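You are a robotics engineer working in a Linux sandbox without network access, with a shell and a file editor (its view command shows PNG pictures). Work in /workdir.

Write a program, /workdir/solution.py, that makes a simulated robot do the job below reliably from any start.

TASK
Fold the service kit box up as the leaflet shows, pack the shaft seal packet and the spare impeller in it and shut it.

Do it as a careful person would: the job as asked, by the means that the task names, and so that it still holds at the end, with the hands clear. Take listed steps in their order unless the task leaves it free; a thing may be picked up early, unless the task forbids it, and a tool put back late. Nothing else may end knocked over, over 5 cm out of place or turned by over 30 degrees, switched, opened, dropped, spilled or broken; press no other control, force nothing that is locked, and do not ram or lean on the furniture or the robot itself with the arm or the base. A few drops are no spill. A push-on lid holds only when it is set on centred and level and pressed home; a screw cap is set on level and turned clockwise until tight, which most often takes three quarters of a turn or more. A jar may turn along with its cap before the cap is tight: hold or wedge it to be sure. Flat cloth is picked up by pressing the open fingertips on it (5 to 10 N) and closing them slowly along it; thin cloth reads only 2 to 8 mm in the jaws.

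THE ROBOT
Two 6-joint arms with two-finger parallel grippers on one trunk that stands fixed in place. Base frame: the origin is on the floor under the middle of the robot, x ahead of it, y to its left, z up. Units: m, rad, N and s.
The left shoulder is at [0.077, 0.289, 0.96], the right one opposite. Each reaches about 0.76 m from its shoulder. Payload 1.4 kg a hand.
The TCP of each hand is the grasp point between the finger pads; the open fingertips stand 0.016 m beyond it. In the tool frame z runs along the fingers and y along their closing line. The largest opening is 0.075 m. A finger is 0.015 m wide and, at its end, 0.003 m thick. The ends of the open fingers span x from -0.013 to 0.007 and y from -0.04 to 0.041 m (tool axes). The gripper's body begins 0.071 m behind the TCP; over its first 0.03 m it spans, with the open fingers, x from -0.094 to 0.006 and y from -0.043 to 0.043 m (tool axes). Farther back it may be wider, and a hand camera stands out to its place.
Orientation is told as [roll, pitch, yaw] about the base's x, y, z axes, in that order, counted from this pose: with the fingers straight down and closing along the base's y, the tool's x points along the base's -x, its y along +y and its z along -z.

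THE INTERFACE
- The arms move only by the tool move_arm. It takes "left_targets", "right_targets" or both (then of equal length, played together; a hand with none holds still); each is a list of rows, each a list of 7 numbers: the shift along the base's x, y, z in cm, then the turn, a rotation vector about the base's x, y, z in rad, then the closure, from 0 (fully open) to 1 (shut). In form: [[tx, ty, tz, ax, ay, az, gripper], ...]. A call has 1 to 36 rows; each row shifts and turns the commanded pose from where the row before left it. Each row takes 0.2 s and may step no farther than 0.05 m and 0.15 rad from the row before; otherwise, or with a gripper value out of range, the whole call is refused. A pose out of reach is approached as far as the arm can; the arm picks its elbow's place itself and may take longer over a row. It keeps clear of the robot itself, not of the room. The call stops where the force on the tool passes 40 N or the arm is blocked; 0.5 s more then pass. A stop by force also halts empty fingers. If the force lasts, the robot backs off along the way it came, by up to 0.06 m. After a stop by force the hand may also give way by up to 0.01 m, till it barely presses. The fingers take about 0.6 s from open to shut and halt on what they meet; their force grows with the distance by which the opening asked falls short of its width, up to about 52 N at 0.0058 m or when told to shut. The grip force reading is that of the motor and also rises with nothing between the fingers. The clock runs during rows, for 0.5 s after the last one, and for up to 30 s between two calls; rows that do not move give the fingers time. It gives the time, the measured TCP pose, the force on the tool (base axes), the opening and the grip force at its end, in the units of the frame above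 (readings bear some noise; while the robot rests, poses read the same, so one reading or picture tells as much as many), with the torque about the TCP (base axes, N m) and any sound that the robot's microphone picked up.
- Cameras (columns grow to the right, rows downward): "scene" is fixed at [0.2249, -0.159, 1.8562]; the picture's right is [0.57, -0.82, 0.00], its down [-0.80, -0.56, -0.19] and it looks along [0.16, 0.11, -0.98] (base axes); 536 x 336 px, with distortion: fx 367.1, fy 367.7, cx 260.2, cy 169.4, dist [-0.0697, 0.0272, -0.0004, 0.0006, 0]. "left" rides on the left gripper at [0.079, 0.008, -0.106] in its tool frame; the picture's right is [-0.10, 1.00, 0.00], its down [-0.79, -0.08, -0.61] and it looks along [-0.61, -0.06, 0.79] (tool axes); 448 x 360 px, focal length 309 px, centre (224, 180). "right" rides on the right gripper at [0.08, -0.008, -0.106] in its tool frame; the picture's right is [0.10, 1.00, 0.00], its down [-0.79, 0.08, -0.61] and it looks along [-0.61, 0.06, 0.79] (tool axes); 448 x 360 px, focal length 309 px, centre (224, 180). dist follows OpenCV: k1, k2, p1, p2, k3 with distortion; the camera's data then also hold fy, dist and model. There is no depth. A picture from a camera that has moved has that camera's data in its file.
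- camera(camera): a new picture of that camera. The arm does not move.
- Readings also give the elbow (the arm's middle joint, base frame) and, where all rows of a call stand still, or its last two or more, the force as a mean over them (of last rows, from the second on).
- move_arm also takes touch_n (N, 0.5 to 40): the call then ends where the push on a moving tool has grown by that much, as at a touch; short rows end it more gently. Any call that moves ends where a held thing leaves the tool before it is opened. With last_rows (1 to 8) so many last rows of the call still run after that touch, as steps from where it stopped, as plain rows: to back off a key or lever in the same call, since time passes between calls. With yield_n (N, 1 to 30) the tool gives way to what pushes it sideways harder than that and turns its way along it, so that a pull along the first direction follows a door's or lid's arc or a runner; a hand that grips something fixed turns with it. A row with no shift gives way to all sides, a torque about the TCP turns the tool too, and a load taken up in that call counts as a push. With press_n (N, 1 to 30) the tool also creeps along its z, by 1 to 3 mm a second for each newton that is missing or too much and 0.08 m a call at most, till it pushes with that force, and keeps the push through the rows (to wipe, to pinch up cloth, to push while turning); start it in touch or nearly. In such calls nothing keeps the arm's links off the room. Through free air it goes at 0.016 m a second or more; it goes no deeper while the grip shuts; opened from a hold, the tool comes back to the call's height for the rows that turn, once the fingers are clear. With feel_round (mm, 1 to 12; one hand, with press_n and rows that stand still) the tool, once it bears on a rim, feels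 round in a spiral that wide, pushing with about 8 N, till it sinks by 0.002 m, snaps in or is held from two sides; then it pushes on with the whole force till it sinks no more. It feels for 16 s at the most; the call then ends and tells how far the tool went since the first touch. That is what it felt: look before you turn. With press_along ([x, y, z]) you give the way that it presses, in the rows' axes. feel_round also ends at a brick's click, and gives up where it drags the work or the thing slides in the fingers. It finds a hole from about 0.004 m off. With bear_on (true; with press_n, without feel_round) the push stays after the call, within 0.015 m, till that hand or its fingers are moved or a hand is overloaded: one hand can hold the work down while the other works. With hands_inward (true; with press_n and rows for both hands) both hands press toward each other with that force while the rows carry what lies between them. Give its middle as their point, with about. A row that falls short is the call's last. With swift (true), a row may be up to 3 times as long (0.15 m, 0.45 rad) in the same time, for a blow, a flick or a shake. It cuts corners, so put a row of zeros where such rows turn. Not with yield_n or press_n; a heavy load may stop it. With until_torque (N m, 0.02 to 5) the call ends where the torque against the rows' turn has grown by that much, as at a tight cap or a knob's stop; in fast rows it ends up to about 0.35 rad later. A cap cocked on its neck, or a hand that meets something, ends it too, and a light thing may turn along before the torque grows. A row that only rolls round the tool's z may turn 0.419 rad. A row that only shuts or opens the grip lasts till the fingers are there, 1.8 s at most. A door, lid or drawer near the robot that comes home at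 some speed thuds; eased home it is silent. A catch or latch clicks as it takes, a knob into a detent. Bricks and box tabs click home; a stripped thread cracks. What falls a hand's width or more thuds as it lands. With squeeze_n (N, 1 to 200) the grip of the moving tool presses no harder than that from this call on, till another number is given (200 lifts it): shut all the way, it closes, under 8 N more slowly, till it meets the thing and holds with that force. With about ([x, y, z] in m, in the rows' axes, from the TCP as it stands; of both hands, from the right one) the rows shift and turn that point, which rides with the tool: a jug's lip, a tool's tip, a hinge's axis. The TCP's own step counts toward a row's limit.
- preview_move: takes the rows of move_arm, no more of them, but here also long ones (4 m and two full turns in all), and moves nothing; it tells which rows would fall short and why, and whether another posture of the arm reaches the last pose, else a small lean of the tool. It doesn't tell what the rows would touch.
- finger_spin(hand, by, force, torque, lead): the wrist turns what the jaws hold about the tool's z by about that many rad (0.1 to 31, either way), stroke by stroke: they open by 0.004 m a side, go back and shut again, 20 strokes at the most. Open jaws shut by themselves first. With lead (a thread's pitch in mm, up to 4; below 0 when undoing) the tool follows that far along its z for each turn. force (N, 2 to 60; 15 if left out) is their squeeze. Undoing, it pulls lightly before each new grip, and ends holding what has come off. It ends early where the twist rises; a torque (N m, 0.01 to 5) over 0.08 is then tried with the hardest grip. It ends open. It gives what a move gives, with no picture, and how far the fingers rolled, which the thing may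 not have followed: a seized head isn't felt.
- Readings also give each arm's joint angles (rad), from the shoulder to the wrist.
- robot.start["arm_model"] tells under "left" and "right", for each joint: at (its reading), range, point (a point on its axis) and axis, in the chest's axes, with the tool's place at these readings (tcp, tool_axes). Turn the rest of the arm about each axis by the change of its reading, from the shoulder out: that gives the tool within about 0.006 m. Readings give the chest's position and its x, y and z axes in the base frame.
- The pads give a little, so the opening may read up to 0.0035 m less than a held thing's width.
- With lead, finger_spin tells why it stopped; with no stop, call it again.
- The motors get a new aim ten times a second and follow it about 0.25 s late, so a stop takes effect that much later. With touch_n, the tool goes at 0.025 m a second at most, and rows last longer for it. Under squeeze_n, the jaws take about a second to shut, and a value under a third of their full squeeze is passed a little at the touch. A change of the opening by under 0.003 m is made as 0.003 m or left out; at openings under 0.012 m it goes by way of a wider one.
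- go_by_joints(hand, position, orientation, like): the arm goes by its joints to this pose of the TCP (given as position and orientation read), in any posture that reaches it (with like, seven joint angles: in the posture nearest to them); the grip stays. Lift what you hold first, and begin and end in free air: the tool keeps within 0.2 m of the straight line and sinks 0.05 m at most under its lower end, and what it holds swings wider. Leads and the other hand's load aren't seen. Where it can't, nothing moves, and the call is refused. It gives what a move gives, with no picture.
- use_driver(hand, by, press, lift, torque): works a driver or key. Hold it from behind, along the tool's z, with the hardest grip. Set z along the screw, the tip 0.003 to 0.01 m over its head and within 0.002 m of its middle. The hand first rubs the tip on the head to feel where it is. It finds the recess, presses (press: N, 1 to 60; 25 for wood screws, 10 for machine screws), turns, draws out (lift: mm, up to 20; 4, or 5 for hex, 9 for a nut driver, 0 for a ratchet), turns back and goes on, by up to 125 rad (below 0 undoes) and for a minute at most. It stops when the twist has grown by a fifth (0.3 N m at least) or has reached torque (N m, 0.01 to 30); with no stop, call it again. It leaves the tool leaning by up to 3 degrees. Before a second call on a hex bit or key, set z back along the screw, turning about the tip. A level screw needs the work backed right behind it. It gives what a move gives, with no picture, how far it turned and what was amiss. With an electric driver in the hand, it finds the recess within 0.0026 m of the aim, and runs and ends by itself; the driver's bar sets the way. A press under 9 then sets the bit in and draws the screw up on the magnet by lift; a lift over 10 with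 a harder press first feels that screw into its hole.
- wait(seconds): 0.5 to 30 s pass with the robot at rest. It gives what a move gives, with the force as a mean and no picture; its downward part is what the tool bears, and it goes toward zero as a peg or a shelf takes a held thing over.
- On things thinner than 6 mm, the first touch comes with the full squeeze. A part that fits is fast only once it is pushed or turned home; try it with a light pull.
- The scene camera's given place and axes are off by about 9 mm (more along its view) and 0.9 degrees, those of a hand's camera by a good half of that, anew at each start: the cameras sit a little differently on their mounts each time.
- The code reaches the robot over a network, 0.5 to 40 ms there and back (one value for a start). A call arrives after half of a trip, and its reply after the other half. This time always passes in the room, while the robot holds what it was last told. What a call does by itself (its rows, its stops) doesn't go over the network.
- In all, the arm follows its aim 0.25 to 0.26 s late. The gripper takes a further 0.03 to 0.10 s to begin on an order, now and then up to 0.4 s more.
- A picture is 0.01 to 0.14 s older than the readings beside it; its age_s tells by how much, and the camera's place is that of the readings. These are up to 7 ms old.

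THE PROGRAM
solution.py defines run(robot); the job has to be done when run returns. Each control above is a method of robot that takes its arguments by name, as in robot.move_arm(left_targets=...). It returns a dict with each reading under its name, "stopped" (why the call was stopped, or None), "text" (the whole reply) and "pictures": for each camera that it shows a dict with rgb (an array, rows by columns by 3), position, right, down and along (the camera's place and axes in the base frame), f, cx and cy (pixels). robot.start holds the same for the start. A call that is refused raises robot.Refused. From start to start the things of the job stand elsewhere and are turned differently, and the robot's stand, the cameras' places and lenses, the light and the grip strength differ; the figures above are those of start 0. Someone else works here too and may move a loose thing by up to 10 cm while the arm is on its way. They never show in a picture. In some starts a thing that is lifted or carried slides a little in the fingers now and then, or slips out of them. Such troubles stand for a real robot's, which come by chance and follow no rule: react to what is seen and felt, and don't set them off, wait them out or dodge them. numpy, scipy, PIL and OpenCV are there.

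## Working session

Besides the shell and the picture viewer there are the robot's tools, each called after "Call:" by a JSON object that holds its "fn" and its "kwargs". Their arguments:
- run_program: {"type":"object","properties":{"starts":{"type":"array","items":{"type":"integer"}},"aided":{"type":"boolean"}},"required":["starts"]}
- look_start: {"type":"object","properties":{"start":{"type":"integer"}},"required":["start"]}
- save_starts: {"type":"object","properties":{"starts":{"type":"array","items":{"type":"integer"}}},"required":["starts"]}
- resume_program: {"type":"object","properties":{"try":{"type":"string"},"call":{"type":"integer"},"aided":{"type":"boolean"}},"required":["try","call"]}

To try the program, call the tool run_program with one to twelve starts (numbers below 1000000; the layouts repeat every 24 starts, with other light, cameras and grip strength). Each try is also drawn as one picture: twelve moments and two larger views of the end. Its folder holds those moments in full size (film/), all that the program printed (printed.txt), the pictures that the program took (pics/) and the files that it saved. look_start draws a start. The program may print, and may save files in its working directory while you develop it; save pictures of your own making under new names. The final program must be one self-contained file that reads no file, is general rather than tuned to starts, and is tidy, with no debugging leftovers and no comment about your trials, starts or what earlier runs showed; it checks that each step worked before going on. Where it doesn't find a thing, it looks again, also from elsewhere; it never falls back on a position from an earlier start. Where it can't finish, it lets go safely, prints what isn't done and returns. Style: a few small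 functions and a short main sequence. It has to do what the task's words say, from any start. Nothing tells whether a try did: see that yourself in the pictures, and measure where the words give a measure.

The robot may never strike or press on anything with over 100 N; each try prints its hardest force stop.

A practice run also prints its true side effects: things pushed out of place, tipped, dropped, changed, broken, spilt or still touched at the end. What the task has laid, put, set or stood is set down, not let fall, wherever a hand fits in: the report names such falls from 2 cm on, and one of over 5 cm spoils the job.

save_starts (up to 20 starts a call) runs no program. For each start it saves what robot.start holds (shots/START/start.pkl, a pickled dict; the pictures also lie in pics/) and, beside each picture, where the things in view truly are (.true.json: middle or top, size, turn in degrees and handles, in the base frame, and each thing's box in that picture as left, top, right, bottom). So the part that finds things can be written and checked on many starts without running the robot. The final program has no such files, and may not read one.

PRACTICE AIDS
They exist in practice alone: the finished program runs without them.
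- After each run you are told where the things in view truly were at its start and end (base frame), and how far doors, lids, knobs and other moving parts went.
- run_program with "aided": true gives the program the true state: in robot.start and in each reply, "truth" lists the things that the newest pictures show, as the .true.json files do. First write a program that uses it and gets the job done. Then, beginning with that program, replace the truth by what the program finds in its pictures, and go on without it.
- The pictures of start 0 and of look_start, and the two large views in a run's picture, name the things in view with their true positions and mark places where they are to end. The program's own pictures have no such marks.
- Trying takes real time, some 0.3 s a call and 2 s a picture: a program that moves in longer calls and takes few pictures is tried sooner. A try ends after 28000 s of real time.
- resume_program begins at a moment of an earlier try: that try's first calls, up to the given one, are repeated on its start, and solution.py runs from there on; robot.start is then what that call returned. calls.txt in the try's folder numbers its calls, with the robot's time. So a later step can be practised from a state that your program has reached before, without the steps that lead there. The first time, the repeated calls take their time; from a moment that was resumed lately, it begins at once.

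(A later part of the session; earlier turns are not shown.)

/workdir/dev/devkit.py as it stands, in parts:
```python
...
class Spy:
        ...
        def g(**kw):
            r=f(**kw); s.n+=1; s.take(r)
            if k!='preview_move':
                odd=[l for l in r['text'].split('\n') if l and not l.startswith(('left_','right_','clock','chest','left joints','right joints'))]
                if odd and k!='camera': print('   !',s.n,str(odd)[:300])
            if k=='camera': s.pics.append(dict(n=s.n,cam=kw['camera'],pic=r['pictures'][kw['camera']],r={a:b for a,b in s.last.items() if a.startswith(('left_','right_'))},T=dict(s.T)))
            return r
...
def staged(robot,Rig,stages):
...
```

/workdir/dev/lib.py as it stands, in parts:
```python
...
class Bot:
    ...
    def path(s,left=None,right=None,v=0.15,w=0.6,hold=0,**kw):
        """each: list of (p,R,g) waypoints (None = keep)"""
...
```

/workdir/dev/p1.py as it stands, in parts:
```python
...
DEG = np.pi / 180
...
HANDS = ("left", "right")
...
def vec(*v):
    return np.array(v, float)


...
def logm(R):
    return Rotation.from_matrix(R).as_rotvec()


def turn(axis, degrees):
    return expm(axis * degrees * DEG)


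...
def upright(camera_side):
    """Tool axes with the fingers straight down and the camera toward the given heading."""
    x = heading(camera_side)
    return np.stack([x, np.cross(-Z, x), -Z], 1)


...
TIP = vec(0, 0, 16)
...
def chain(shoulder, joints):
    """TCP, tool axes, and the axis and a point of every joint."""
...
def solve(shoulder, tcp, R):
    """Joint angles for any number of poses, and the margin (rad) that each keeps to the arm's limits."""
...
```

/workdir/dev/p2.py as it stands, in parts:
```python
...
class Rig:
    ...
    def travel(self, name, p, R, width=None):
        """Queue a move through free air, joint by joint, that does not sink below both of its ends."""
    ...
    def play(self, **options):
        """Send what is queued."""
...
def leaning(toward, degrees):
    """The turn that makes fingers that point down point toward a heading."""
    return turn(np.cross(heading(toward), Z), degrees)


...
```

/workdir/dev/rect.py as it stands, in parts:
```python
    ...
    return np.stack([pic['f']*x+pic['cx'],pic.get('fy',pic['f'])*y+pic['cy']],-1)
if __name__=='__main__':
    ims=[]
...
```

Call:
{"fn": "run_program", "kwargs": {"starts": [21], "aided": true}}

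```text
start 21: the program ran to its end; ended at 8 s after 262 calls; force stops 0; side effects: none; picture: runs/028_start21/film.png
truly, at the start (base frame, m): service kit box middle [0.501, 0.055, 0.741], turned 19.0 degrees; shaft seal packet middle [0.767, -0.179, 0.749], turned -83.0 degrees; service kit box inside top [0.5, 0.056, 0.743], turned 19.0 degrees; spare impeller middle [0.632, -0.221, 0.748], turned -42.0 degrees; service kit box lid flap middle [0.407, 0.334, 0.741], turned to 0.0 degrees (shut 90.0, open 0.0); service kit box left front ear middle [0.426, -0.079, 0.741], turned to -0.0 degrees (shut 90.0, open 0.0); service kit box lid middle [0.436, 0.245, 0.741], turned to 0.0 degrees (shut 90.0, open 0.0); service kit box left side middle [0.393, 0.018, 0.741], turned to -0.0 degrees (shut 90.0, open 0.0); service kit box left lid wing middle [0.339, 0.216, 0.741], turned to 0.0 degrees (shut 90.0, open 0.0); service kit box right lid wing middle [0.532, 0.281, 0.741], turned to 0.0 degrees (shut 90.0, open 0.0); service kit box inner wall middle [0.552, -0.1, 0.741], turned to -0.0 degrees (shut 90.0, open 0.0); service kit box wall top middle [0.543, -0.072, 0.741], turned to -0.0 degrees (shut 90.0, open 0.0); service kit box front wall middle [0.534, -0.043, 0.741], turned to -0.0 degrees (shut 90.0, open 0.0); service kit box left back ear middle [0.361, 0.116, 0.741], turned to 0.0 degrees (shut 90.0, open 0.0); service kit box back wall middle [0.468, 0.152, 0.741], turned to -0.0 degrees (shut 90.0, open 0.0); service kit box right back ear middle [0.575, 0.188, 0.741], turned to 0.0 degrees (shut 90.0, open 0.0)
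truly, at the end (base frame, m): service kit box middle [0.501, 0.055, 0.741], turned 19.0 degrees; shaft seal packet middle [0.767, -0.179, 0.749], turned -83.0 degrees; service kit box inside top [0.5, 0.056, 0.743], turned 19.0 degrees; spare impeller middle [0.632, -0.221, 0.748], turned -42.0 degrees; service kit box left front ear middle [0.426, -0.079, 0.741], turned to -0.0 degrees (shut 90.0, open 0.0); service kit box inner wall middle [0.552, -0.1, 0.741], turned to -0.0 degrees (shut 90.0, open 0.0); service kit box wall top middle [0.543, -0.072, 0.741], turned to -0.0 degrees (shut 90.0, open 0.0); service kit box left side middle [0.393, 0.018, 0.741], turned to -0.0 degrees (shut 90.0, open 0.0); service kit box front wall middle [0.534, -0.043, 0.741], turned to -0.0 degrees (shut 90.0, open 0.0); service kit box left back ear middle [0.361, 0.116, 0.741], turned to 0.0 degrees (shut 90.0, open 0.0); service kit box right front ear middle [0.64, -0.007, 0.741], turned to -0.0 degrees (shut 90.0, open 0.0); service kit box back wall middle [0.468, 0.152, 0.741], turned to -0.0 degrees (shut 90.0, open 0.0); service kit box right side middle [0.608, 0.091, 0.741], turned to -0.0 degrees (shut 90.0, open 0.0); service kit box lid flap middle [0.407, 0.334, 0.741], turned to 0.0 degrees (shut 90.0, open 0.0); service kit box left lid wing middle [0.339, 0.216, 0.741], turned to 0.0 degrees (shut 90.0, open 0.0); service kit box right back ear middle [0.575, 0.188, 0.741], turned to 0.0 degrees (shut 90.0, open 0.0)
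truly, parts that move: service kit box lid flap turns from 90 (shut) to 0 (open) degrees: 0 at the start, 0 to 0 on the way, 0 at the end; service kit box left front ear turns from 90 (shut) to 0 (open) degrees: -0 at the start, -0 to -0 on the way, -0 at the end; service kit box lid turns from 90 (shut) to 0 (open) degrees: 0 at the start, 0 to 0 on the way, 0 at the end; service kit box left side turns from 90 (shut) to 0 (open) degrees: -0 at the start, -0 to -0 on the way, -0 at the end; service kit box left lid wing turns from 90 (shut) to 0 (open) degrees: 0 at the start, 0 to 0 on the way, 0 at the end; service kit box right lid wing turns from 90 (shut) to 0 (open) degrees: 0 at the start, 0 to 0 on the way, 0 at the end; service kit box inner wall turns from 90 (shut) to 0 (open) degrees: -0 at the start, -0 to -0 on the way, -0 at the end; service kit box wall top turns from 90 (shut) to 0 (open) degrees: -0 at the start, -0 to -0 on the way, -0 at the end
```

```bash
cd /workdir; cat $(ls -d runs/*/ | sort -V | tail -1)/log.txt | cut -c1-700
```

```text
right hand would fall short: row 9, 10, 11 (row 9: the arm would meet the robot's body; short by 0.011 m and 0.0 rad; no clear posture reaches the last pose from here; it does with the tool turned by [-0.279, 0.262, -0.367] rad about the base axes)
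every row is in reach
right hand would fall short: row 6, 7, 8, 9, 10, 11 (row 6: the arm would meet the robot's body; short by 0.005 m and 0.0 rad; no clear posture reaches the last pose from here)
right hand would fall short: row 10, 11 (row 10: the arm would meet the robot's body; short by 0.006 m and 0.0 rad; no clear posture reaches the last pose from here; it does with the tool turned by [-0.227, 0.122, 0.035] rad about the base axes)
every row is in reach
every row is in reach
34.43250322341919
[2 8s] == probe box[501  55 741] 19 t0  | est[  0.   0. 740.   0.] 
```

```bash
cd /workdir; cat > dev/fitguard.py <<'E'
import sys; sys.path.insert(0,'/workdir/dev')
from p1 import *
import pickle,re
from scipy.optimize import least_squares
np.set_printoptions(precision=0,suppress=True,linewidth=200)
D=pickle.load(open('/workdir/dev/probe_body.pkl','rb')); SH=vec(60,-300,960)
B=[];free=[]
for d in D:
    m=re.search(r'\(row (\d+): ([^;]*); short by ([\d.]+) m and ([\d.]+)',d['text'])
    if not m: free.append(d['P'][-1]); continue
    k=int(m[1])
    if k<2 or 'body' not in m[2]: continue
    p,R=d['P'][k-1]; p=p+X*1000*float(m[3]); q=solve(SH,p,R)[0]; pts=chain(SH,q)[3]
    B.append((p,R,pts))
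print(len(B),len(free))
for p,R,pts in B[:45]: print('tcp',p,'w5',pts[4],'w4',pts[3],'elb',pts[2],'cam',p+R@vec(90,0,-120))
pickle.dump((B,free),open('/workdir/dev/guardB.pkl','wb'))
E
python3 dev/fitguard.py
```

```text
117 142
tcp [ 277. -107.  763.] w5 [198.  11. 859.] w4 [207.  32. 929.] elb [ 148. -101. 1135.] cam [ 205. -127.  893.]
tcp [269. -37. 762.] w5 [184.  21. 899.] w4 [180.  11. 973.] elb [ 124. -134. 1172.] cam [ 172. -111.  849.]
tcp [268. -63. 780.] w5 [ 291. -133.  936.] w4 [ 268. -150. 1004.] elb [ 148. -236. 1209.] cam [ 168. -136.  865.]
tcp [ 238. -154.  774.] w5 [ 228. -152.  946.] w4 [ 212. -166. 1017.] elb [ 101. -264. 1222.] cam [ 167. -251.  865.]
tcp [219. 220. 836.] w5 [132. 175. 977.] w4 [ 126.  138. 1041.] elb [  92.  -91. 1142.] cam [244. 104. 927.]
tcp [177. 117. 853.] w5 [ 106.  132. 1009.] w4 [ 106.  134. 1083.] elb [  81. -106. 1157.] cam [ 32. 124. 888.]
tcp [ 301. -136.  778.] w5 [ 245. -100.  936.] w4 [ 227. -119. 1006.] elb [ 128. -226. 1211.] cam [ 174. -181.  843.]
tcp [265.  24. 801.] w5 [176.  -7. 945.] w4 [ 159.  -50. 1002.] elb [ 104. -190. 1205.] cam [175. -92. 832.]
tcp [205. -72. 773.] w5 [202. -72. 945.] w4 [ 192.  -87. 1016.] elb [ 109. -221. 1214.] cam [ 190. -189.  865.]
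tcp [ 302. -135.  779.] w5 [ 284. -238.  916.] w4 [ 246. -248.  979.] elb [ 155. -274. 1212.] cam [ 177. -166.  856.]
tcp [319.  46. 807.] w5 [255.  56. 966.] w4 [ 244.   37. 1037.] elb [ 143. -148. 1175.] cam [176.  45. 849.]
tcp [191. -57. 771.] w5 [225. -45. 939.] w4 [ 223.  -49. 1013.] elb [ 131. -191. 1200.] cam [ 119. -122.  885.]
tcp [ 197. -220.  894.] w5 [ 186. -294. 1049.] w4 [ 160. -295. 1119.] elb [ -87. -307. 1164.] cam [  79. -226.  985.]
tcp [215.  33. 790.] w5 [216.  -8. 957.] w4 [ 205.  -28. 1027.] elb [ 119. -189. 1202.] cam [291. -77. 858.]
tcp [316. 133. 831.] w5 [257.  42. 965.] w4 [ 230.   -4. 1016.] elb [ 138. -165. 1187.] cam [174.  97. 864.]
tcp [178. 170. 843.] w5 [166.  55. 970.] w4 [ 150.    2. 1018.] elb [  99. -169. 1197.] cam [ 59.  88. 882.]
tcp [173. -98. 871.] w5 [ 236. -139. 1026.] w4 [ 229. -145. 1099.] elb [  68. -293. 1224.] cam [  99. -153.  990.]
tcp [301. -36. 761.] w5 [197. -29. 898.] w4 [182. -60. 964.] elb [ 129. -163. 1188.] cam [151. -31. 764.]
tcp [ 183. -252.  811.] w5 [ 207. -255.  981.] w4 [ 204. -256. 1055.] elb [  18. -313. 1216.] cam [ 145. -359.  908.]
tcp [167.  94. 862.] w5 [ 35. 104. 972.] w4 [  36.   86. 1044.] elb [  49. -129. 1176.] cam [ 79. -17. 912.]
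tcp [193.  33. 840.] w5 [116.  22. 993.] w4 [ 110.  -10. 1060.] elb [  76. -207. 1213.] cam [131. -87. 903.]
tcp [176. -17. 784.] w5 [253. -78. 925.] w4 [250. -81. 999.] elb [ 148. -198. 1198.] cam [ 272. -132.  795.]
tcp [ 233. -251.  826.] w5 [ 228. -338.  974.] w4 [ 213. -335. 1046.] elb [  35. -294. 1220.] cam [ 113. -291.  905.]
tcp [ 184. -152.  828.] w5 [ 170. -130.  998.] w4 [ 162. -141. 1070.] elb [  53. -310. 1222.] cam [ 149. -254.  932.]
tcp [ 175. -134.  857.] w5 [  83. -130. 1001.] w4 [  81. -140. 1075.] elb [  54. -348. 1215.] cam [  26. -143.  872.]
tcp [194. -15. 794.] w5 [204. -17. 966.] w4 [ 198.  -28. 1039.] elb [ 112. -197. 1206.] cam [ 90. -58. 893.]
tcp [171.  33. 873.] w5 [ 245.  -41. 1009.] w4 [ 230.  -62. 1079.] elb [ 107. -234. 1217.] cam [106. -47. 981.]
tcp [169. 101. 863.] w5 [ 183.   33. 1020.] w4 [ 168.   -7. 1081.] elb [  94. -208. 1212.] cam [158. -43. 904.]
tcp [273.  83. 761.] w5 [236.  99. 928.] w4 [ 228.   82. 1000.] elb [ 145. -108. 1143.] cam [172.   6. 842.]
tcp [175. -42. 854.] w5 [ 125.  -96. 1010.] w4 [ 113. -134. 1072.] elb [  51. -329. 1219.] cam [  44. -103.  894.]
tcp [308. -69. 833.] w5 [ 259. -156.  973.] w4 [ 216. -186. 1026.] elb [  90. -278. 1223.] cam [ 170. -117.  869.]
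tcp [279. 144. 809.] w5 [195. 144. 959.] w4 [ 185.  113. 1025.] elb [ 121. -100. 1144.] cam [172.  50. 855.]
tcp [ 184. -218.  870.] w5 [ 209. -331.  997.] w4 [ 218. -333. 1071.] elb [  16. -291. 1216.] cam [  97. -334.  911.]
tcp [ 173. -146.  828.] w5 [ 229. -236.  964.] w4 [ 217. -240. 1037.] elb [  58. -301. 1223.] cam [  93. -230.  924.]
tcp [325. -49. 832.] w5 [224. -31. 971.] w4 [ 207.  -60. 1037.] elb [ 112. -215. 1212.] cam [175. -39. 838.]
tcp [207.  56. 803.] w5 [179.  80. 971.] w4 [ 176.   70. 1044.] elb [ 112. -136. 1176.] cam [208. -46. 913.]
tcp [ 319. -184.  837.] w5 [ 235. -180.  987.] w4 [ 197. -207. 1044.] elb [  49. -308. 1222.] cam [ 174. -212.  863.]
tcp [263. 132. 800.] w5 [280.  51. 951.] w4 [ 258.   16. 1012.] elb [ 154. -150. 1172.] cam [167.  37. 866.]
tcp [322. -75. 821.] w5 [213. -69. 954.] w4 [ 188. -107. 1012.] elb [ 106. -231. 1216.] cam [ 175. -101.  822.]
tcp [168.  77. 872.] w5 [ 170.   87. 1043.] w4 [ 167.   75. 1116.] elb [ 101. -157. 1191.] cam [ 97. -10. 971.]
tcp [231. 134. 763.] w5 [213. 146. 934.] w4 [ 209.  134. 1007.] elb [ 135.  -81. 1118.] cam [247.  26. 866.]
tcp [232. 169. 786.] w5 [175. 134. 945.] w4 [ 165.   97. 1008.] elb [ 112. -104. 1151.] cam [218.  35. 852.]
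tcp [ 310. -162.  814.] w5 [ 197. -115.  935.] w4 [ 172. -149.  996.] elb [ 102. -243. 1219.] cam [ 176. -221.  844.]
tcp [181.  96. 842.] w5 [163.  10. 990.] w4 [ 150.  -30. 1051.] elb [  89. -213. 1214.] cam [ 54.  55. 912.]
tcp [ 169. -113.  863.] w5 [ 154. -177. 1022.] w4 [ 128. -210. 1083.] elb [ -11. -394. 1185.] cam [ 149. -256.  904.]
```

```bash
cd /workdir; cat > solution.py <<'E'
import sys; sys.path.insert(0,'/workdir/dev')
from p2 import *
from devkit import *
import re
def rows_between(P):
    return [[*map(float,(b[0]-a[0])/10),*map(float,logm(b[1]@a[1].T)),1.0] for a,b in zip(P,P[1:])]
def probe(g):
    rng=np.random.default_rng(0); out=[]
    g.travel('left',vec(400,250,880),upright(170),width=0); g.travel('right',vec(400,-250,880),upright(190),width=0); g.play()
    a=g.arms['right']; b=g.arms['left']; cur=chain(a.shoulder,a.sent)[:2]; curl=chain(b.shoulder,b.sent)[:2]; t0=time.time()
    def rnd(p,sh):
        az=np.arctan2(p[1]-sh[1],p[0]-sh[0])/DEG
        return leaning(az+rng.uniform(-120,120),rng.uniform(0,35))@upright(az+180+rng.uniform(-100,100))
    while len(out)<400:
        pl=vec(rng.uniform(350,480),rng.uniform(-30,100),rng.uniform(745,800)); Rl=rnd(pl,b.shoulder); L=(pl-Rl@TIP,Rl)
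        p=pl+vec(rng.uniform(-100,100),0,rng.uniform(-30,60)); R=rnd(p,a.shoulder)
        P=[(p-Y*s-R@TIP,R) for s in np.linspace(360,40,17)]
        if min(solve(a.shoulder,*q)[1] for q in P)<0.04 or solve(b.shoulder,*L)[1]<0.04: continue
        r=g.robot.r.preview_move(right_targets=rows_between([cur]+P),left_targets=rows_between([curl]+[L]*len(P)))
        if len(out)<4: print(r['text'][:600])
        out.append(dict(P=P,L=L,text=r['text']))
    print(time.time()-t0); pickle.dump(out,open('/workdir/dev/probe_pair.pkl','wb'))
def run(robot): staged(robot,Rig,[probe])
E
```

```text
(no output)
```

Call:
{"fn": "run_program", "kwargs": {"starts": [21], "aided": true}}

```text
start 21: the program ran to its end; ended at 11 s after 402 calls; force stops 0; side effects: none; picture: runs/029_start21/film.png
truly, at the start (base frame, m): service kit box middle [0.501, 0.055, 0.741], turned 19.0 degrees; shaft seal packet middle [0.767, -0.179, 0.749], turned -83.0 degrees; service kit box inside top [0.5, 0.056, 0.743], turned 19.0 degrees; spare impeller middle [0.632, -0.221, 0.748], turned -42.0 degrees; service kit box lid flap middle [0.407, 0.334, 0.741], turned to 0.0 degrees (shut 90.0, open 0.0); service kit box left front ear middle [0.426, -0.079, 0.741], turned to -0.0 degrees (shut 90.0, open 0.0); service kit box lid middle [0.436, 0.245, 0.741], turned to 0.0 degrees (shut 90.0, open 0.0); service kit box left side middle [0.393, 0.018, 0.741], turned to -0.0 degrees (shut 90.0, open 0.0); service kit box left lid wing middle [0.339, 0.216, 0.741], turned to 0.0 degrees (shut 90.0, open 0.0); service kit box right lid wing middle [0.532, 0.281, 0.741], turned to 0.0 degrees (shut 90.0, open 0.0); service kit box inner wall middle [0.552, -0.1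, 0.741], turned to -0.0 degrees (shut 90.0, open 0.0); service kit box wall top middle [0.543, -0.072, 0.741], turned to -0.0 degrees (shut 90.0, open 0.0); service kit box front wall middle [0.534, -0.043, 0.741], turned to -0.0 degrees (shut 90.0, open 0.0); service kit box left back ear middle [0.361, 0.116, 0.741], turned to 0.0 degrees (shut 90.0, open 0.0); service kit box back wall middle [0.468, 0.152, 0.741], turned to -0.0 degrees (shut 90.0, open 0.0); service kit box right back ear middle [0.575, 0.188, 0.741], turned to 0.0 degrees (shut 90.0, open 0.0)
truly, at the end (base frame, m): service kit box middle [0.501, 0.055, 0.741], turned 19.0 degrees; shaft seal packet middle [0.767, -0.179, 0.749], turned -83.0 degrees; service kit box inside top [0.5, 0.056, 0.743], turned 19.0 degrees; spare impeller middle [0.632, -0.221, 0.748], turned -42.0 degrees; service kit box lid middle [0.436, 0.245, 0.741], turned to 0.0 degrees (shut 90.0, open 0.0); service kit box left lid wing middle [0.339, 0.216, 0.741], turned to 0.0 degrees (shut 90.0, open 0.0); service kit box lid flap middle [0.407, 0.334, 0.741], turned to 0.0 degrees (shut 90.0, open 0.0); service kit box back wall middle [0.468, 0.152, 0.741], turned to -0.0 degrees (shut 90.0, open 0.0); service kit box right lid wing middle [0.532, 0.281, 0.741], turned to 0.0 degrees (shut 90.0, open 0.0); service kit box left back ear middle [0.361, 0.116, 0.741], turned to 0.0 degrees (shut 90.0, open 0.0); service kit box left front ear middle [0.426, -0.079, 0.741], turned to -0.0 degrees (shut 90.0, open 0.0); service kit box right back ear middle [0.575, 0.188, 0.741], turned to 0.0 degrees (shut 90.0, open 0.0); service kit box inner wall middle [0.552, -0.1, 0.741], turned to -0.0 degrees (shut 90.0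, open 0.0); service kit box wall top middle [0.543, -0.072, 0.741], turned to -0.0 degrees (shut 90.0, open 0.0); service kit box left side middle [0.393, 0.018, 0.741], turned to -0.0 degrees (shut 90.0, open 0.0); service kit box front wall middle [0.534, -0.043, 0.741], turned to -0.0 degrees (shut 90.0, open 0.0)
truly, parts that move: service kit box lid flap turns from 90 (shut) to 0 (open) degrees: 0 at the start, 0 to 0 on the way, 0 at the end; service kit box left front ear turns from 90 (shut) to 0 (open) degrees: -0 at the start, -0 to -0 on the way, -0 at the end; service kit box lid turns from 90 (shut) to 0 (open) degrees: 0 at the start, 0 to 0 on the way, 0 at the end; service kit box left side turns from 90 (shut) to 0 (open) degrees: -0 at the start, -0 to -0 on the way, -0 at the end; service kit box left lid wing turns from 90 (shut) to 0 (open) degrees: 0 at the start, 0 to 0 on the way, 0 at the end; service kit box right lid wing turns from 90 (shut) to 0 (open) degrees: 0 at the start, 0 to 0 on the way, 0 at the end; service kit box inner wall turns from 90 (shut) to 0 (open) degrees: -0 at the start, -0 to -0 on the way, -0 at the end; service kit box wall top turns from 90 (shut) to 0 (open) degrees: -0 at the start, -0 to -0 on the way, -0 at the end
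```

```bash
cd /workdir; cat $(ls -d runs/*/ | sort -V | tail -1)/log.txt | cut -c1-700; rm dev/ck/*probe*
```

```text
right hand would fall short: row 15, 16, 17 (row 15: the arm would meet the other arm; short by 0.021 m and 0.0 rad; another posture of the arm reaches the last pose)
every row is in reach
right hand would fall short: row 17 (row 17: the arm would meet the other arm; short by 0.012 m and 0.0 rad; another posture of the arm reaches the last pose)
right hand would fall short: row 13, 14, 15, 16, 17 (row 13: the arm would meet the other arm; short by 0.015 m and 0.0 rad; another posture of the arm reaches the last pose)
95.23284673690796
[2 12s] == probe box[501  55 741] 19 t0  | est[  0.   0. 740.   0.] 
```

```bash
cd /workdir; cat > dev/fitguard2.py <<'E'
import sys; sys.path.insert(0,'/workdir/dev')
from p1 import *
import pickle,re
from scipy.optimize import least_squares
np.set_printoptions(precision=0,suppress=True,linewidth=200)
D=pickle.load(open('/workdir/dev/probe_pair.pkl','rb')); SH=vec(60,-300,960); SL=vec(60,300,960)
B=[];F=[]
for d in D:
    m=re.search(r'right hand would fall short.*?\(row (\d+): ([^;]*); short by ([\d.]+) m and ([\d.]+)',d['text'])
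    if 'left hand' in d['text']: continue
    if not m: F.append((*d['P'][-1],*d['L'])); continue
    k=int(m[1])
    if k<2 or 'other' not in m[2]: continue
    p,R=d['P'][k-1]; B.append((p-Y*1000*float(m[3]),R,*d['L']))
print(len(B),len(F))
B=[np.array(x) for x in zip(*B)]; F=[np.array(x) for x in zip(*F)]
S0=np.array([[0,0,5,10],[-25,0,-45,35],[-44,0,-95,50],[-44,0,-166,45],[85,0,-120,28],[25,0,-110,25]],float)
def balls(S,sh,p,R):
    c=p[:,None]+np.einsum('nij,kj->nki',R,S[:,:3]); q=solve(sh,p,R)[0]; pts=np.array([chain(sh,j)[3] for j in q])
    return np.concatenate([c,pts[:,3:4],(pts[:,3:4]*0.7+0.3*pts[:,2:3])],1)
def gap(S,ra,P):
    a=balls(S,SH,P[0],P[1]); b=balls(S,SL,P[2],P[3]); r=np.r_[S[:,3],ra,ra]
    return (np.linalg.norm(a[:,:,None]-b[:,None],axis=-1)-r[:,None]-r[None]).min((1,2))
def body(S,ra,bx,P):
    a=balls(S,SH,P[0],P[1]); r=np.r_[S[:,3],ra,ra]
    return (np.hypot(np.maximum(a[...,0]-bx[0],0),np.maximum(np.maximum(bx[1]-a[...,2],a[...,2]-bx[2]),0))-r).min(1)
BB,FB=pickle.load(open('/workdir/dev/guardB.pkl','rb')); BB=[np.array(x) for x in list(zip(*BB))[:2]]; FB=[np.array(x) for x in zip(*FB)]
def un(x): S=S0.copy(); S[:,[0,2,3]]=x[:18].reshape(6,3); return S,x[18],x[19:22]
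x0=np.r_[S0[:,[0,2,3]].ravel(),45,145,815,895]
f=lambda x: np.r_[gap(*un(x)[:2],B),np.minimum(0,gap(*un(x)[:2],F)),body(*un(x),BB),np.minimum(0,body(*un(x),FB)),(x-x0)*0.3]
r=least_squares(f,x0,loss='soft_l1',f_scale=5,max_nfev=25); S,ra,bx=un(r.x); print(S,ra,bx)
for v in (gap(S,ra,B),gap(S,ra,F),body(S,ra,bx,BB),body(S,ra,bx,FB)): print(np.percentile(v,[0,2,10,50,90,98,100]))
E
time python3 dev/fitguard2.py
```

```text
319 81
[[  93.    0.   21.    0.]
 [ -10.    0.  -21.   18.]
 [ -41.    0.  -90.   48.]
 [ -46.    0. -172.   69.]
 [ 140.    0.  -82.   -0.]
 [   9.    0. -100.   10.]] 39.69222138675825 [166. 761. 858.]
[-47. -18. -11.   0.  15.  25.  35.]
[-20. -16. -11.  16.  40.  55.  68.]
[-40. -23.  -5.   0.   5.  19.  55.]
[-12.  -1.  -0.   3.  54.  93. 113.]
real	0m25.443s
user	0m26.212s
sys	0m0.381s
```

```bash
cd /workdir; python3 - <<'E'
import sys; sys.path.insert(0,'/workdir/dev')
from p1 import *
import pickle,re
np.set_printoptions(precision=0,suppress=True,linewidth=200)
D=pickle.load(open('/workdir/dev/probe_pair.pkl','rb')); SH=vec(60,-300,960); SL=vec(60,300,960)
from collections import Counter
print(Counter(re.sub(r'[\d.,\[\]-]+','',d['text'])[:150] for d in D).most_common(8))
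for d in D[:40]:
    m=re.search(r'right hand would fall short.*?\(row (\d+): ([^;]*); short by ([\d.]+) m and ([\d.]+)',d['text'])
    if not m: continue
    p,R=d['P'][int(m[1])-1]; p=p-Y*1000*float(m[3]); l,Q=d['L']
    f=lambda p,R:np.array([p+R@vec(*v) for v in((0,0,0),(-44,0,-95),(-44,0,-166),(85,0,-120))])
    print(m[1],m[3],m[4],np.linalg.norm(f(p,R)[:,None]-f(l,Q)[None],axis=-1).ravel())
E
```

```text
[('every row is in reach', 81), ('right hand would fall short: row    (row : the arm would meet the other arm; short by  m and  rad; another posture of the arm reaches the last pose)', 45), ('right hand would fall short: row   (row : the arm would meet the other arm; short by  m and  rad; another posture of the arm reaches the last pose)', 40), ('right hand would fall short: row       (row : the arm would meet the other arm; short by  m and  rad; another posture of the arm reaches the last pose', 37), ('right hand would fall short: row      (row : the arm would meet the other arm; short by  m and  rad; another posture of the arm reaches the last pose)', 35), ('right hand would fall short: row  (row : the arm would meet the other arm; short by  m and  rad; another posture of the arm reaches the last pose)', 32), ('right hand would fall short: row        (row : the arm would meet the other arm; short by  m and  rad; another posture of the arm reaches the last pos', 31), ('right hand would fall short: row     (row : the arm would meet the other arm; short by  m and  rad; another posture of the arm reaches the last pose)', 31)]
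15 0.021 0.0 [101. 161. 211. 153. 158. 143. 162. 146. 208. 157. 143. 154. 152. 133. 136.  19.]
17 0.012 0.0 [ 67. 136. 188. 112. 138. 123. 139.  86. 205. 164. 146. 108. 196. 196. 197.  65.]
13 0.015 0.0 [153. 178. 232. 258. 151. 117. 147. 194. 205. 138. 130. 205. 266. 228. 245. 324.]
12 0.021 0.0 [176. 253. 298. 190. 166. 202. 226.  98. 216. 223. 225.  94. 289. 333. 351. 219.]
11 0.009 0.0 [184. 191. 246. 309. 163. 117. 154. 243. 203. 130. 136. 242. 271. 241. 269. 355.]
4 0.016 0.0 [322. 277. 297. 409. 249. 183. 194. 313. 246. 156. 142. 274. 374. 292. 276. 410.]
8 0.013 0.0 [241. 172. 179. 294. 253. 160. 137. 272. 300. 201. 157. 290. 350. 254. 215. 344.]
16 0.017 0.0 [131. 163. 204. 165. 184. 160. 161. 126. 247. 198. 174. 166. 253. 226. 231. 251.]
14 0.006 0.0 [123. 120. 164. 181. 188. 124. 114. 165. 234. 160. 118. 163. 150. 139. 148.  59.]
8 0.019 0.0 [245. 241. 275. 319. 204. 160. 180. 256. 233. 157. 150. 257. 335. 283. 282. 370.]
15 0.006 0.0 [ 93. 118. 184. 217. 167. 109. 138. 231. 224. 141. 137. 260. 176. 127. 158. 247.]
15 0.015 0.0 [105. 166. 218. 164. 138. 119. 143. 140. 197. 143. 130. 149. 207. 212. 220. 127.]
16 0.01 0.0 [107. 170. 213. 108. 148. 137. 145.  42. 210. 167. 143.  75. 221. 227. 228. 104.]
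16 0.022 0.0 [125. 178. 232. 207. 145. 133. 158. 150. 193. 137. 130. 166. 194. 168. 198. 259.]
10 0.009 0.0 [188. 210. 245. 221. 177. 143. 154. 173. 226. 160. 138. 189. 300. 273. 268. 270.]
11 0.005 0.0 [165. 205. 242. 180. 159. 138. 152. 132. 212. 156. 136. 153. 280. 268. 266. 222.]
10 0.011 0.0 [196. 164. 200. 283. 207. 133. 133. 233. 259. 169. 136. 248. 312. 235. 226. 351.]
12 0.015 0.0 [163. 136. 180. 259. 201. 119. 123. 244. 258. 161. 130. 266. 274. 201. 194. 305.]
17 0.011 0.0 [ 69. 143. 203. 165. 120.  95. 125. 127. 190. 138. 133. 161. 207. 223. 252. 230.]
7 0.015 0.0 [256. 203. 211. 299. 246. 160. 133. 242. 271. 177. 126. 225. 305. 247. 227. 281.]
16 0.008 0.0 [123. 142. 202. 240. 144.  96. 140. 226. 206. 131. 142. 259. 247. 198. 216. 317.]
11 0.021 0.0 [192. 146. 175. 267. 230. 142. 131. 260. 277. 176. 134. 271. 265. 183. 157. 257.]
17 0.015 0.0 [ 97. 138. 202. 219. 143.  91. 127. 203. 202. 121. 123. 238. 196. 175. 219. 302.]
13 0.009 0.0 [150. 107. 150. 234. 217. 124. 108. 237. 284. 185. 147. 283. 286. 219. 223. 346.]
9 0.02 0.0 [231. 190. 206. 280. 233. 149. 131. 240. 283. 185. 141. 265. 354. 278. 259. 368.]
17 0.016 0.0 [ 92. 142. 211. 232. 113.  88. 143. 202. 180. 125. 148. 236. 218. 202. 245. 328.]
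15 0.011 0.0 [111. 157. 201. 138. 154. 120. 133. 135. 216. 154. 130. 160. 227. 216. 211. 126.]
12 0.012 0.0 [170. 177. 191.  98. 199. 147. 120.  88. 260. 187. 134. 150. 302. 267. 242. 198.]
17 0.015 0.0 [ 65. 126. 196. 204.  99. 101. 148. 151. 153. 112. 122. 134. 127.  31.  61. 144.]
```

```bash
cd /workdir; cat > dev/plan.py <<'E'
import sys; sys.path.insert(0,'/workdir/dev')
from p2 import *
import itertools
np.set_printoptions(precision=2,suppress=True,linewidth=200)
SH={'left':vec(60,300,960),'right':vec(60,-300,960)}
BALL=np.array([[0,0,8,10],[-20,0,-35,35],[-44,0,-100,56],[-44,0,-166,68],[85,0,-120,35],[25,0,-110,28]],float)
def balls(p,R): return (p-R@TIP)[...,None,:]+np.einsum('...ij,kj->...ki',R,BALL[:,:3])
def own(h,p,R,c,yaw):
    "p,R: (N,T,..) in box frame -> score N, parts"
    Q=turn(Z,yaw); pw=c+p@Q.T; Rw=Q@R
    ik=solve(SH[h],pw-Rw@TIP,Rw)[1].min(1); b=balls(pw,Rw)
    beam=(np.hypot(np.maximum(b[...,0]-140,0),np.maximum(np.maximum(790-b[...,2],b[...,2]-895),0))-np.maximum(np.minimum(BALL[:,3],58),30)).min((1,2))
    low=(b[...,4,2]-740-35).min(1)
    return np.minimum(np.minimum(ik/0.15,beam/20),low/20),ik,beam
def about(axis,t,pivot,p,R): T=turn(axis,t); return pivot+T@(p-pivot),T@R
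def edge_op(pt,out,L,top,slide,pinch=35):
    "crease point, outward dir, panel length"
    ax=np.cross(out,Z); C=[];K=[]
    hd=np.arctan2(ax[1],ax[0])/DEG
    for s,cs,lean in itertools.product(slide,(0,180),range(-36,37,6)):
        o=pt+np.abs(ax)*s; R=turn(np.abs(out),lean)@upright(hd+cs)
        P=[about(ax,t,o-out*12+3*Z,o+out*24+3*Z,R) for t in(-4,pinch)]
        P+=[(about(ax,t,o,o+out*L,R)[0]-out*30+3*Z,R) for t in(0,60,100,top)]
        C.append(P);K.append((s,(hd+cs)%360,lean))
    return C,K
def tip_op(path):
    C=[];K=[]
    for lean,hd,cs in itertools.product((0,12,24,36),range(0,360,30),range(0,360,30)):
        if lean==0 and hd: continue
        R=leaning(hd,lean)@upright(cs); C.append([(p,R) for p in path]); K.append((lean,hd,cs))
    return C,K
def front_op():
    C=[];K=[]
    for s,cs,lean in itertools.product((-30,0,30),(0,180),range(-36,37,6)):
        R=turn(Y,lean)@upright(cs); P=[about(-X,t,vec(s,-122,3),vec(s,-158,3),R) for t in(-4,40)]
        P+=[(vec(s,y,z),turn(X,t)@R) for y,z,t in((-195,5,30),(-130,75,30),(-100,85,25),(-60,50,10),(-70,20,0))]
        C.append(P);K.append((s,cs,lean))
    return C,K
def arr(C): return np.array([[p for p,_ in P] for P in C]),np.array([[R for _,R in P] for P in C])
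def holders(places):
    C=[];K=[]
    for (x,y),lean,hd,cs in itertools.product(places,(15,30),range(0,360,45),range(0,360,45)):
        C.append([(vec(x,y,3),leaning(hd,lean)@upright(cs))]);K.append((x,y,lean,hd,cs))
    return arr(C),K
BASE=holders([(x,y) for x in(-40,0,40) for y in(-55,0,55)])
LIDH=holders([(x,y) for x in(-45,0,45) for y in(145,200,255)])
OPS={}
for m in(-1,1):
    OPS[f'side{m}']=(edge_op(vec(m*86.5,0,0),m*X,50,137,(-45,0,45)),BASE)
    for n in(-1,1):
        OPS[f'ear{m}{n}']=(tip_op([vec(m*110,n*120,38),vec(m*50,n*85,38),vec(m*55,n*42,38)]),BASE)
OPS['front']=(front_op(),BASE)
for m in(-1,1): OPS[f'wing{m}']=(edge_op(vec(m*82,215,0),m*X,42,160,(-15,15)),LIDH)
OPS['flap']=(edge_op(vec(0,272,0),Y,42,160,(-40,0,40)),LIDH)
OPS={k:(arr(C),K,H) for k,((C,K),H) in OPS.items()}
def best(name,c,yaw):
    (p,R),K,((hp,hR),HK)=OPS[name]; res=(-9,)
    for h in HANDS:
        o=HANDS[h=='left']; s,ik,beam=own(h,p,R,c,yaw); t,hik,hbeam=own(o,hp,hR,c,yaw)
        i=np.argsort(-s)[:25]; j=np.argsort(-t)[:200]; j=j[t[j]>-0.5]
        if not len(j): continue
        a=balls(p[i],R[i]).reshape(len(i),-1,3); b=balls(hp[j],hR[j])[:,0]; ra=np.tile(BALL[:,3],p.shape[1])
        gap=(np.linalg.norm(a[:,None,:,None]-b[None,:,None],axis=-1)-ra[:,None]-BALL[:,3]).min((2,3))
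        tot=np.minimum(np.minimum(s[i][:,None],t[j][None]),gap/20)
        u,v=np.unravel_index(tot.argmax(),tot.shape)
        res=max(res,(tot[u,v],h,K[i[u]],HK[j[v]],round(ik[i[u]],2),round(beam[i[u]]),round(hik[j[v]],2),round(gap[u,v])))
    return res
if __name__=='__main__':
    print(list(OPS))
    for yaw in(0,15,30,45):
        for x in(380,420,460):
            for y in(-40,20,80):
                print(yaw,x,y,' '.join(f'{r[0]:5.1f}{r[1][0] if len(r)>1 else "-"}' for r in (best(n,vec(x,y,740),yaw) for n in OPS)))
E
time python3 dev/plan.py
```

```text
['side-1', 'ear-1-1', 'ear-11', 'side1', 'ear1-1', 'ear11', 'front', 'wing-1', 'wing1', 'flap']
0 380 -40   3.1r   4.3r   4.3l   3.1r   4.7r   5.2l   3.3r   2.9l   3.6l   2.4l
0 380 20   3.1r   4.3r   4.3l   3.1l   5.2r   4.7l   3.0r   3.1l   3.6l   2.1l
0 380 80   3.1l   4.3r   4.3l   3.1l   5.2r   4.5l   2.4r   2.1l   2.1l   2.0l
0 420 -40   2.7r   4.6r   4.7l   2.3r   4.9r   4.9l   3.3r   3.1l   3.8l   2.4l
0 420 20   2.7r   4.6r   4.6l   2.0l   4.9r   4.9l   3.0r   2.4l   3.2l   2.4l
0 420 80   2.7r   4.8r   4.6l   2.7l   4.6r   4.5l   2.4r   1.5l   2.6l   2.1l
0 460 -40   2.0r   5.1r   5.1l   1.2r   4.6r   4.4l   2.8r   2.3l   1.4l   1.9l
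0 460 20   2.0r   5.1r   5.1l   1.1l   4.4r   4.6l   2.9r   1.6l   1.1l   2.4l
0 460 80   2.3l   5.1r   5.1l   1.2l   4.3r   4.6l   2.4r   0.5l   0.8l   2.4l
15 380 -40   3.1r   5.0r   3.8l   3.1r   4.3r   5.7l   3.0r   1.3r   2.7l   1.9l
15 380 20   2.5l   5.0r   3.8l   3.4l   4.3r   5.7l   3.0r   1.1r   3.4l   2.3l
15 380 80   2.5l   4.5r   3.8l   3.4l   4.4r   5.7l   3.0r   0.5l   3.5l   2.3l
15 420 -40   3.0l   5.0r   4.1l   2.7l   4.3r   5.7l   3.0r   2.1l   2.8l   2.4l
15 420 20   3.0l   5.0r   4.1l   3.4l   4.3r   5.7l   3.0r   1.7l   3.4l   2.5l
15 420 80   3.0l   5.1r   4.0l   3.4l   4.2r   5.7l   3.0r   1.6l   3.7l   2.5l
15 460 -40   3.0l   4.7r   4.5l   1.7l   4.2r   5.2l   3.0r   2.1l   2.9l   1.9l
15 460 20   2.7l   5.0r   4.5l   2.0l   4.2r   5.5l   3.0r   2.4l   3.2l   2.4l
15 460 80   2.7l   5.0r   4.5l   2.7l   3.5r   5.0l   2.9r   2.8l   4.0l   2.4l
30 380 -40   2.1r   5.3r   2.9l   3.4l   4.0r   5.5l   3.0r   0.1r   2.0l   2.2l
30 380 20   2.1r   4.9r   2.9l   3.4l   4.0r   5.4l   3.0r   0.1r   1.8l   2.5l
30 380 80   1.7l   4.9r   2.9l   3.4l   4.0r   5.1l   3.0r  -1.1r   1.5l   2.5l
30 420 -40   2.7l   5.7r   3.5l   3.4l   4.2r   5.0l   3.0r   1.3r   2.6l   1.8l
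30 420 20   2.7l   5.5r   4.3l   3.4l   3.4r   5.0l   3.0r   0.1r   2.5l   2.3l
30 420 80   2.7l   5.4r   4.3l   3.4l   3.4r   5.0l   3.0r  -0.5r   2.3l   2.3l
30 460 -40   2.0l   5.2r   3.9l   2.7l   3.4r   5.2l   2.9r   1.4r   2.9l   2.1l
30 460 20   2.7l   5.2r   4.3l   3.4l   3.1r   5.0l   3.0r   0.9l   2.9l   2.4l
30 460 80   2.1l   5.1r   4.3l   3.4l   2.3l   5.0l   2.9r   0.7l   2.9l   2.5l
45 380 -40   1.2r   5.3r   2.5r   3.4l   3.3r   5.8l   2.9r  -0.5r   0.3l   1.2l
45 380 20   0.6l   5.4r   2.5r   3.4l   3.4r   5.4l   3.0r  -0.5r   0.4l   1.2l
45 380 80   1.2l   5.8r   2.5r   3.4l   3.4r   5.0l   2.4r  -0.5r   0.4l   1.2l
45 420 -40   1.6l   5.6r   3.3l   3.4l   3.4r   5.8l   1.8r   1.4r   1.3l   2.1l
45 420 20   1.6l   5.8r   3.3l   3.4l   3.1r   5.8l   1.8r   0.9r   1.3l   2.2l
45 420 80   1.8l   5.8r   3.3l   3.4l   3.0l   5.1l   1.8r  -1.4r   1.3l   2.1l
45 460 -40   1.5l   5.8r   3.9l   3.4l   2.4r   5.8l   1.1r   0.9r   2.3l   2.1l
45 460 20   2.1l   5.8r   3.9l   3.4l   2.1l   5.8l   1.1r  -0.3r   2.3l   2.4l
45 460 80   2.0l   5.7r   3.9l   3.4l   2.9l   5.4l   1.1r  -0.4l   2.3l   2.6l
real	0m27.828s
user	0m25.599s
sys	0m2.229s
```

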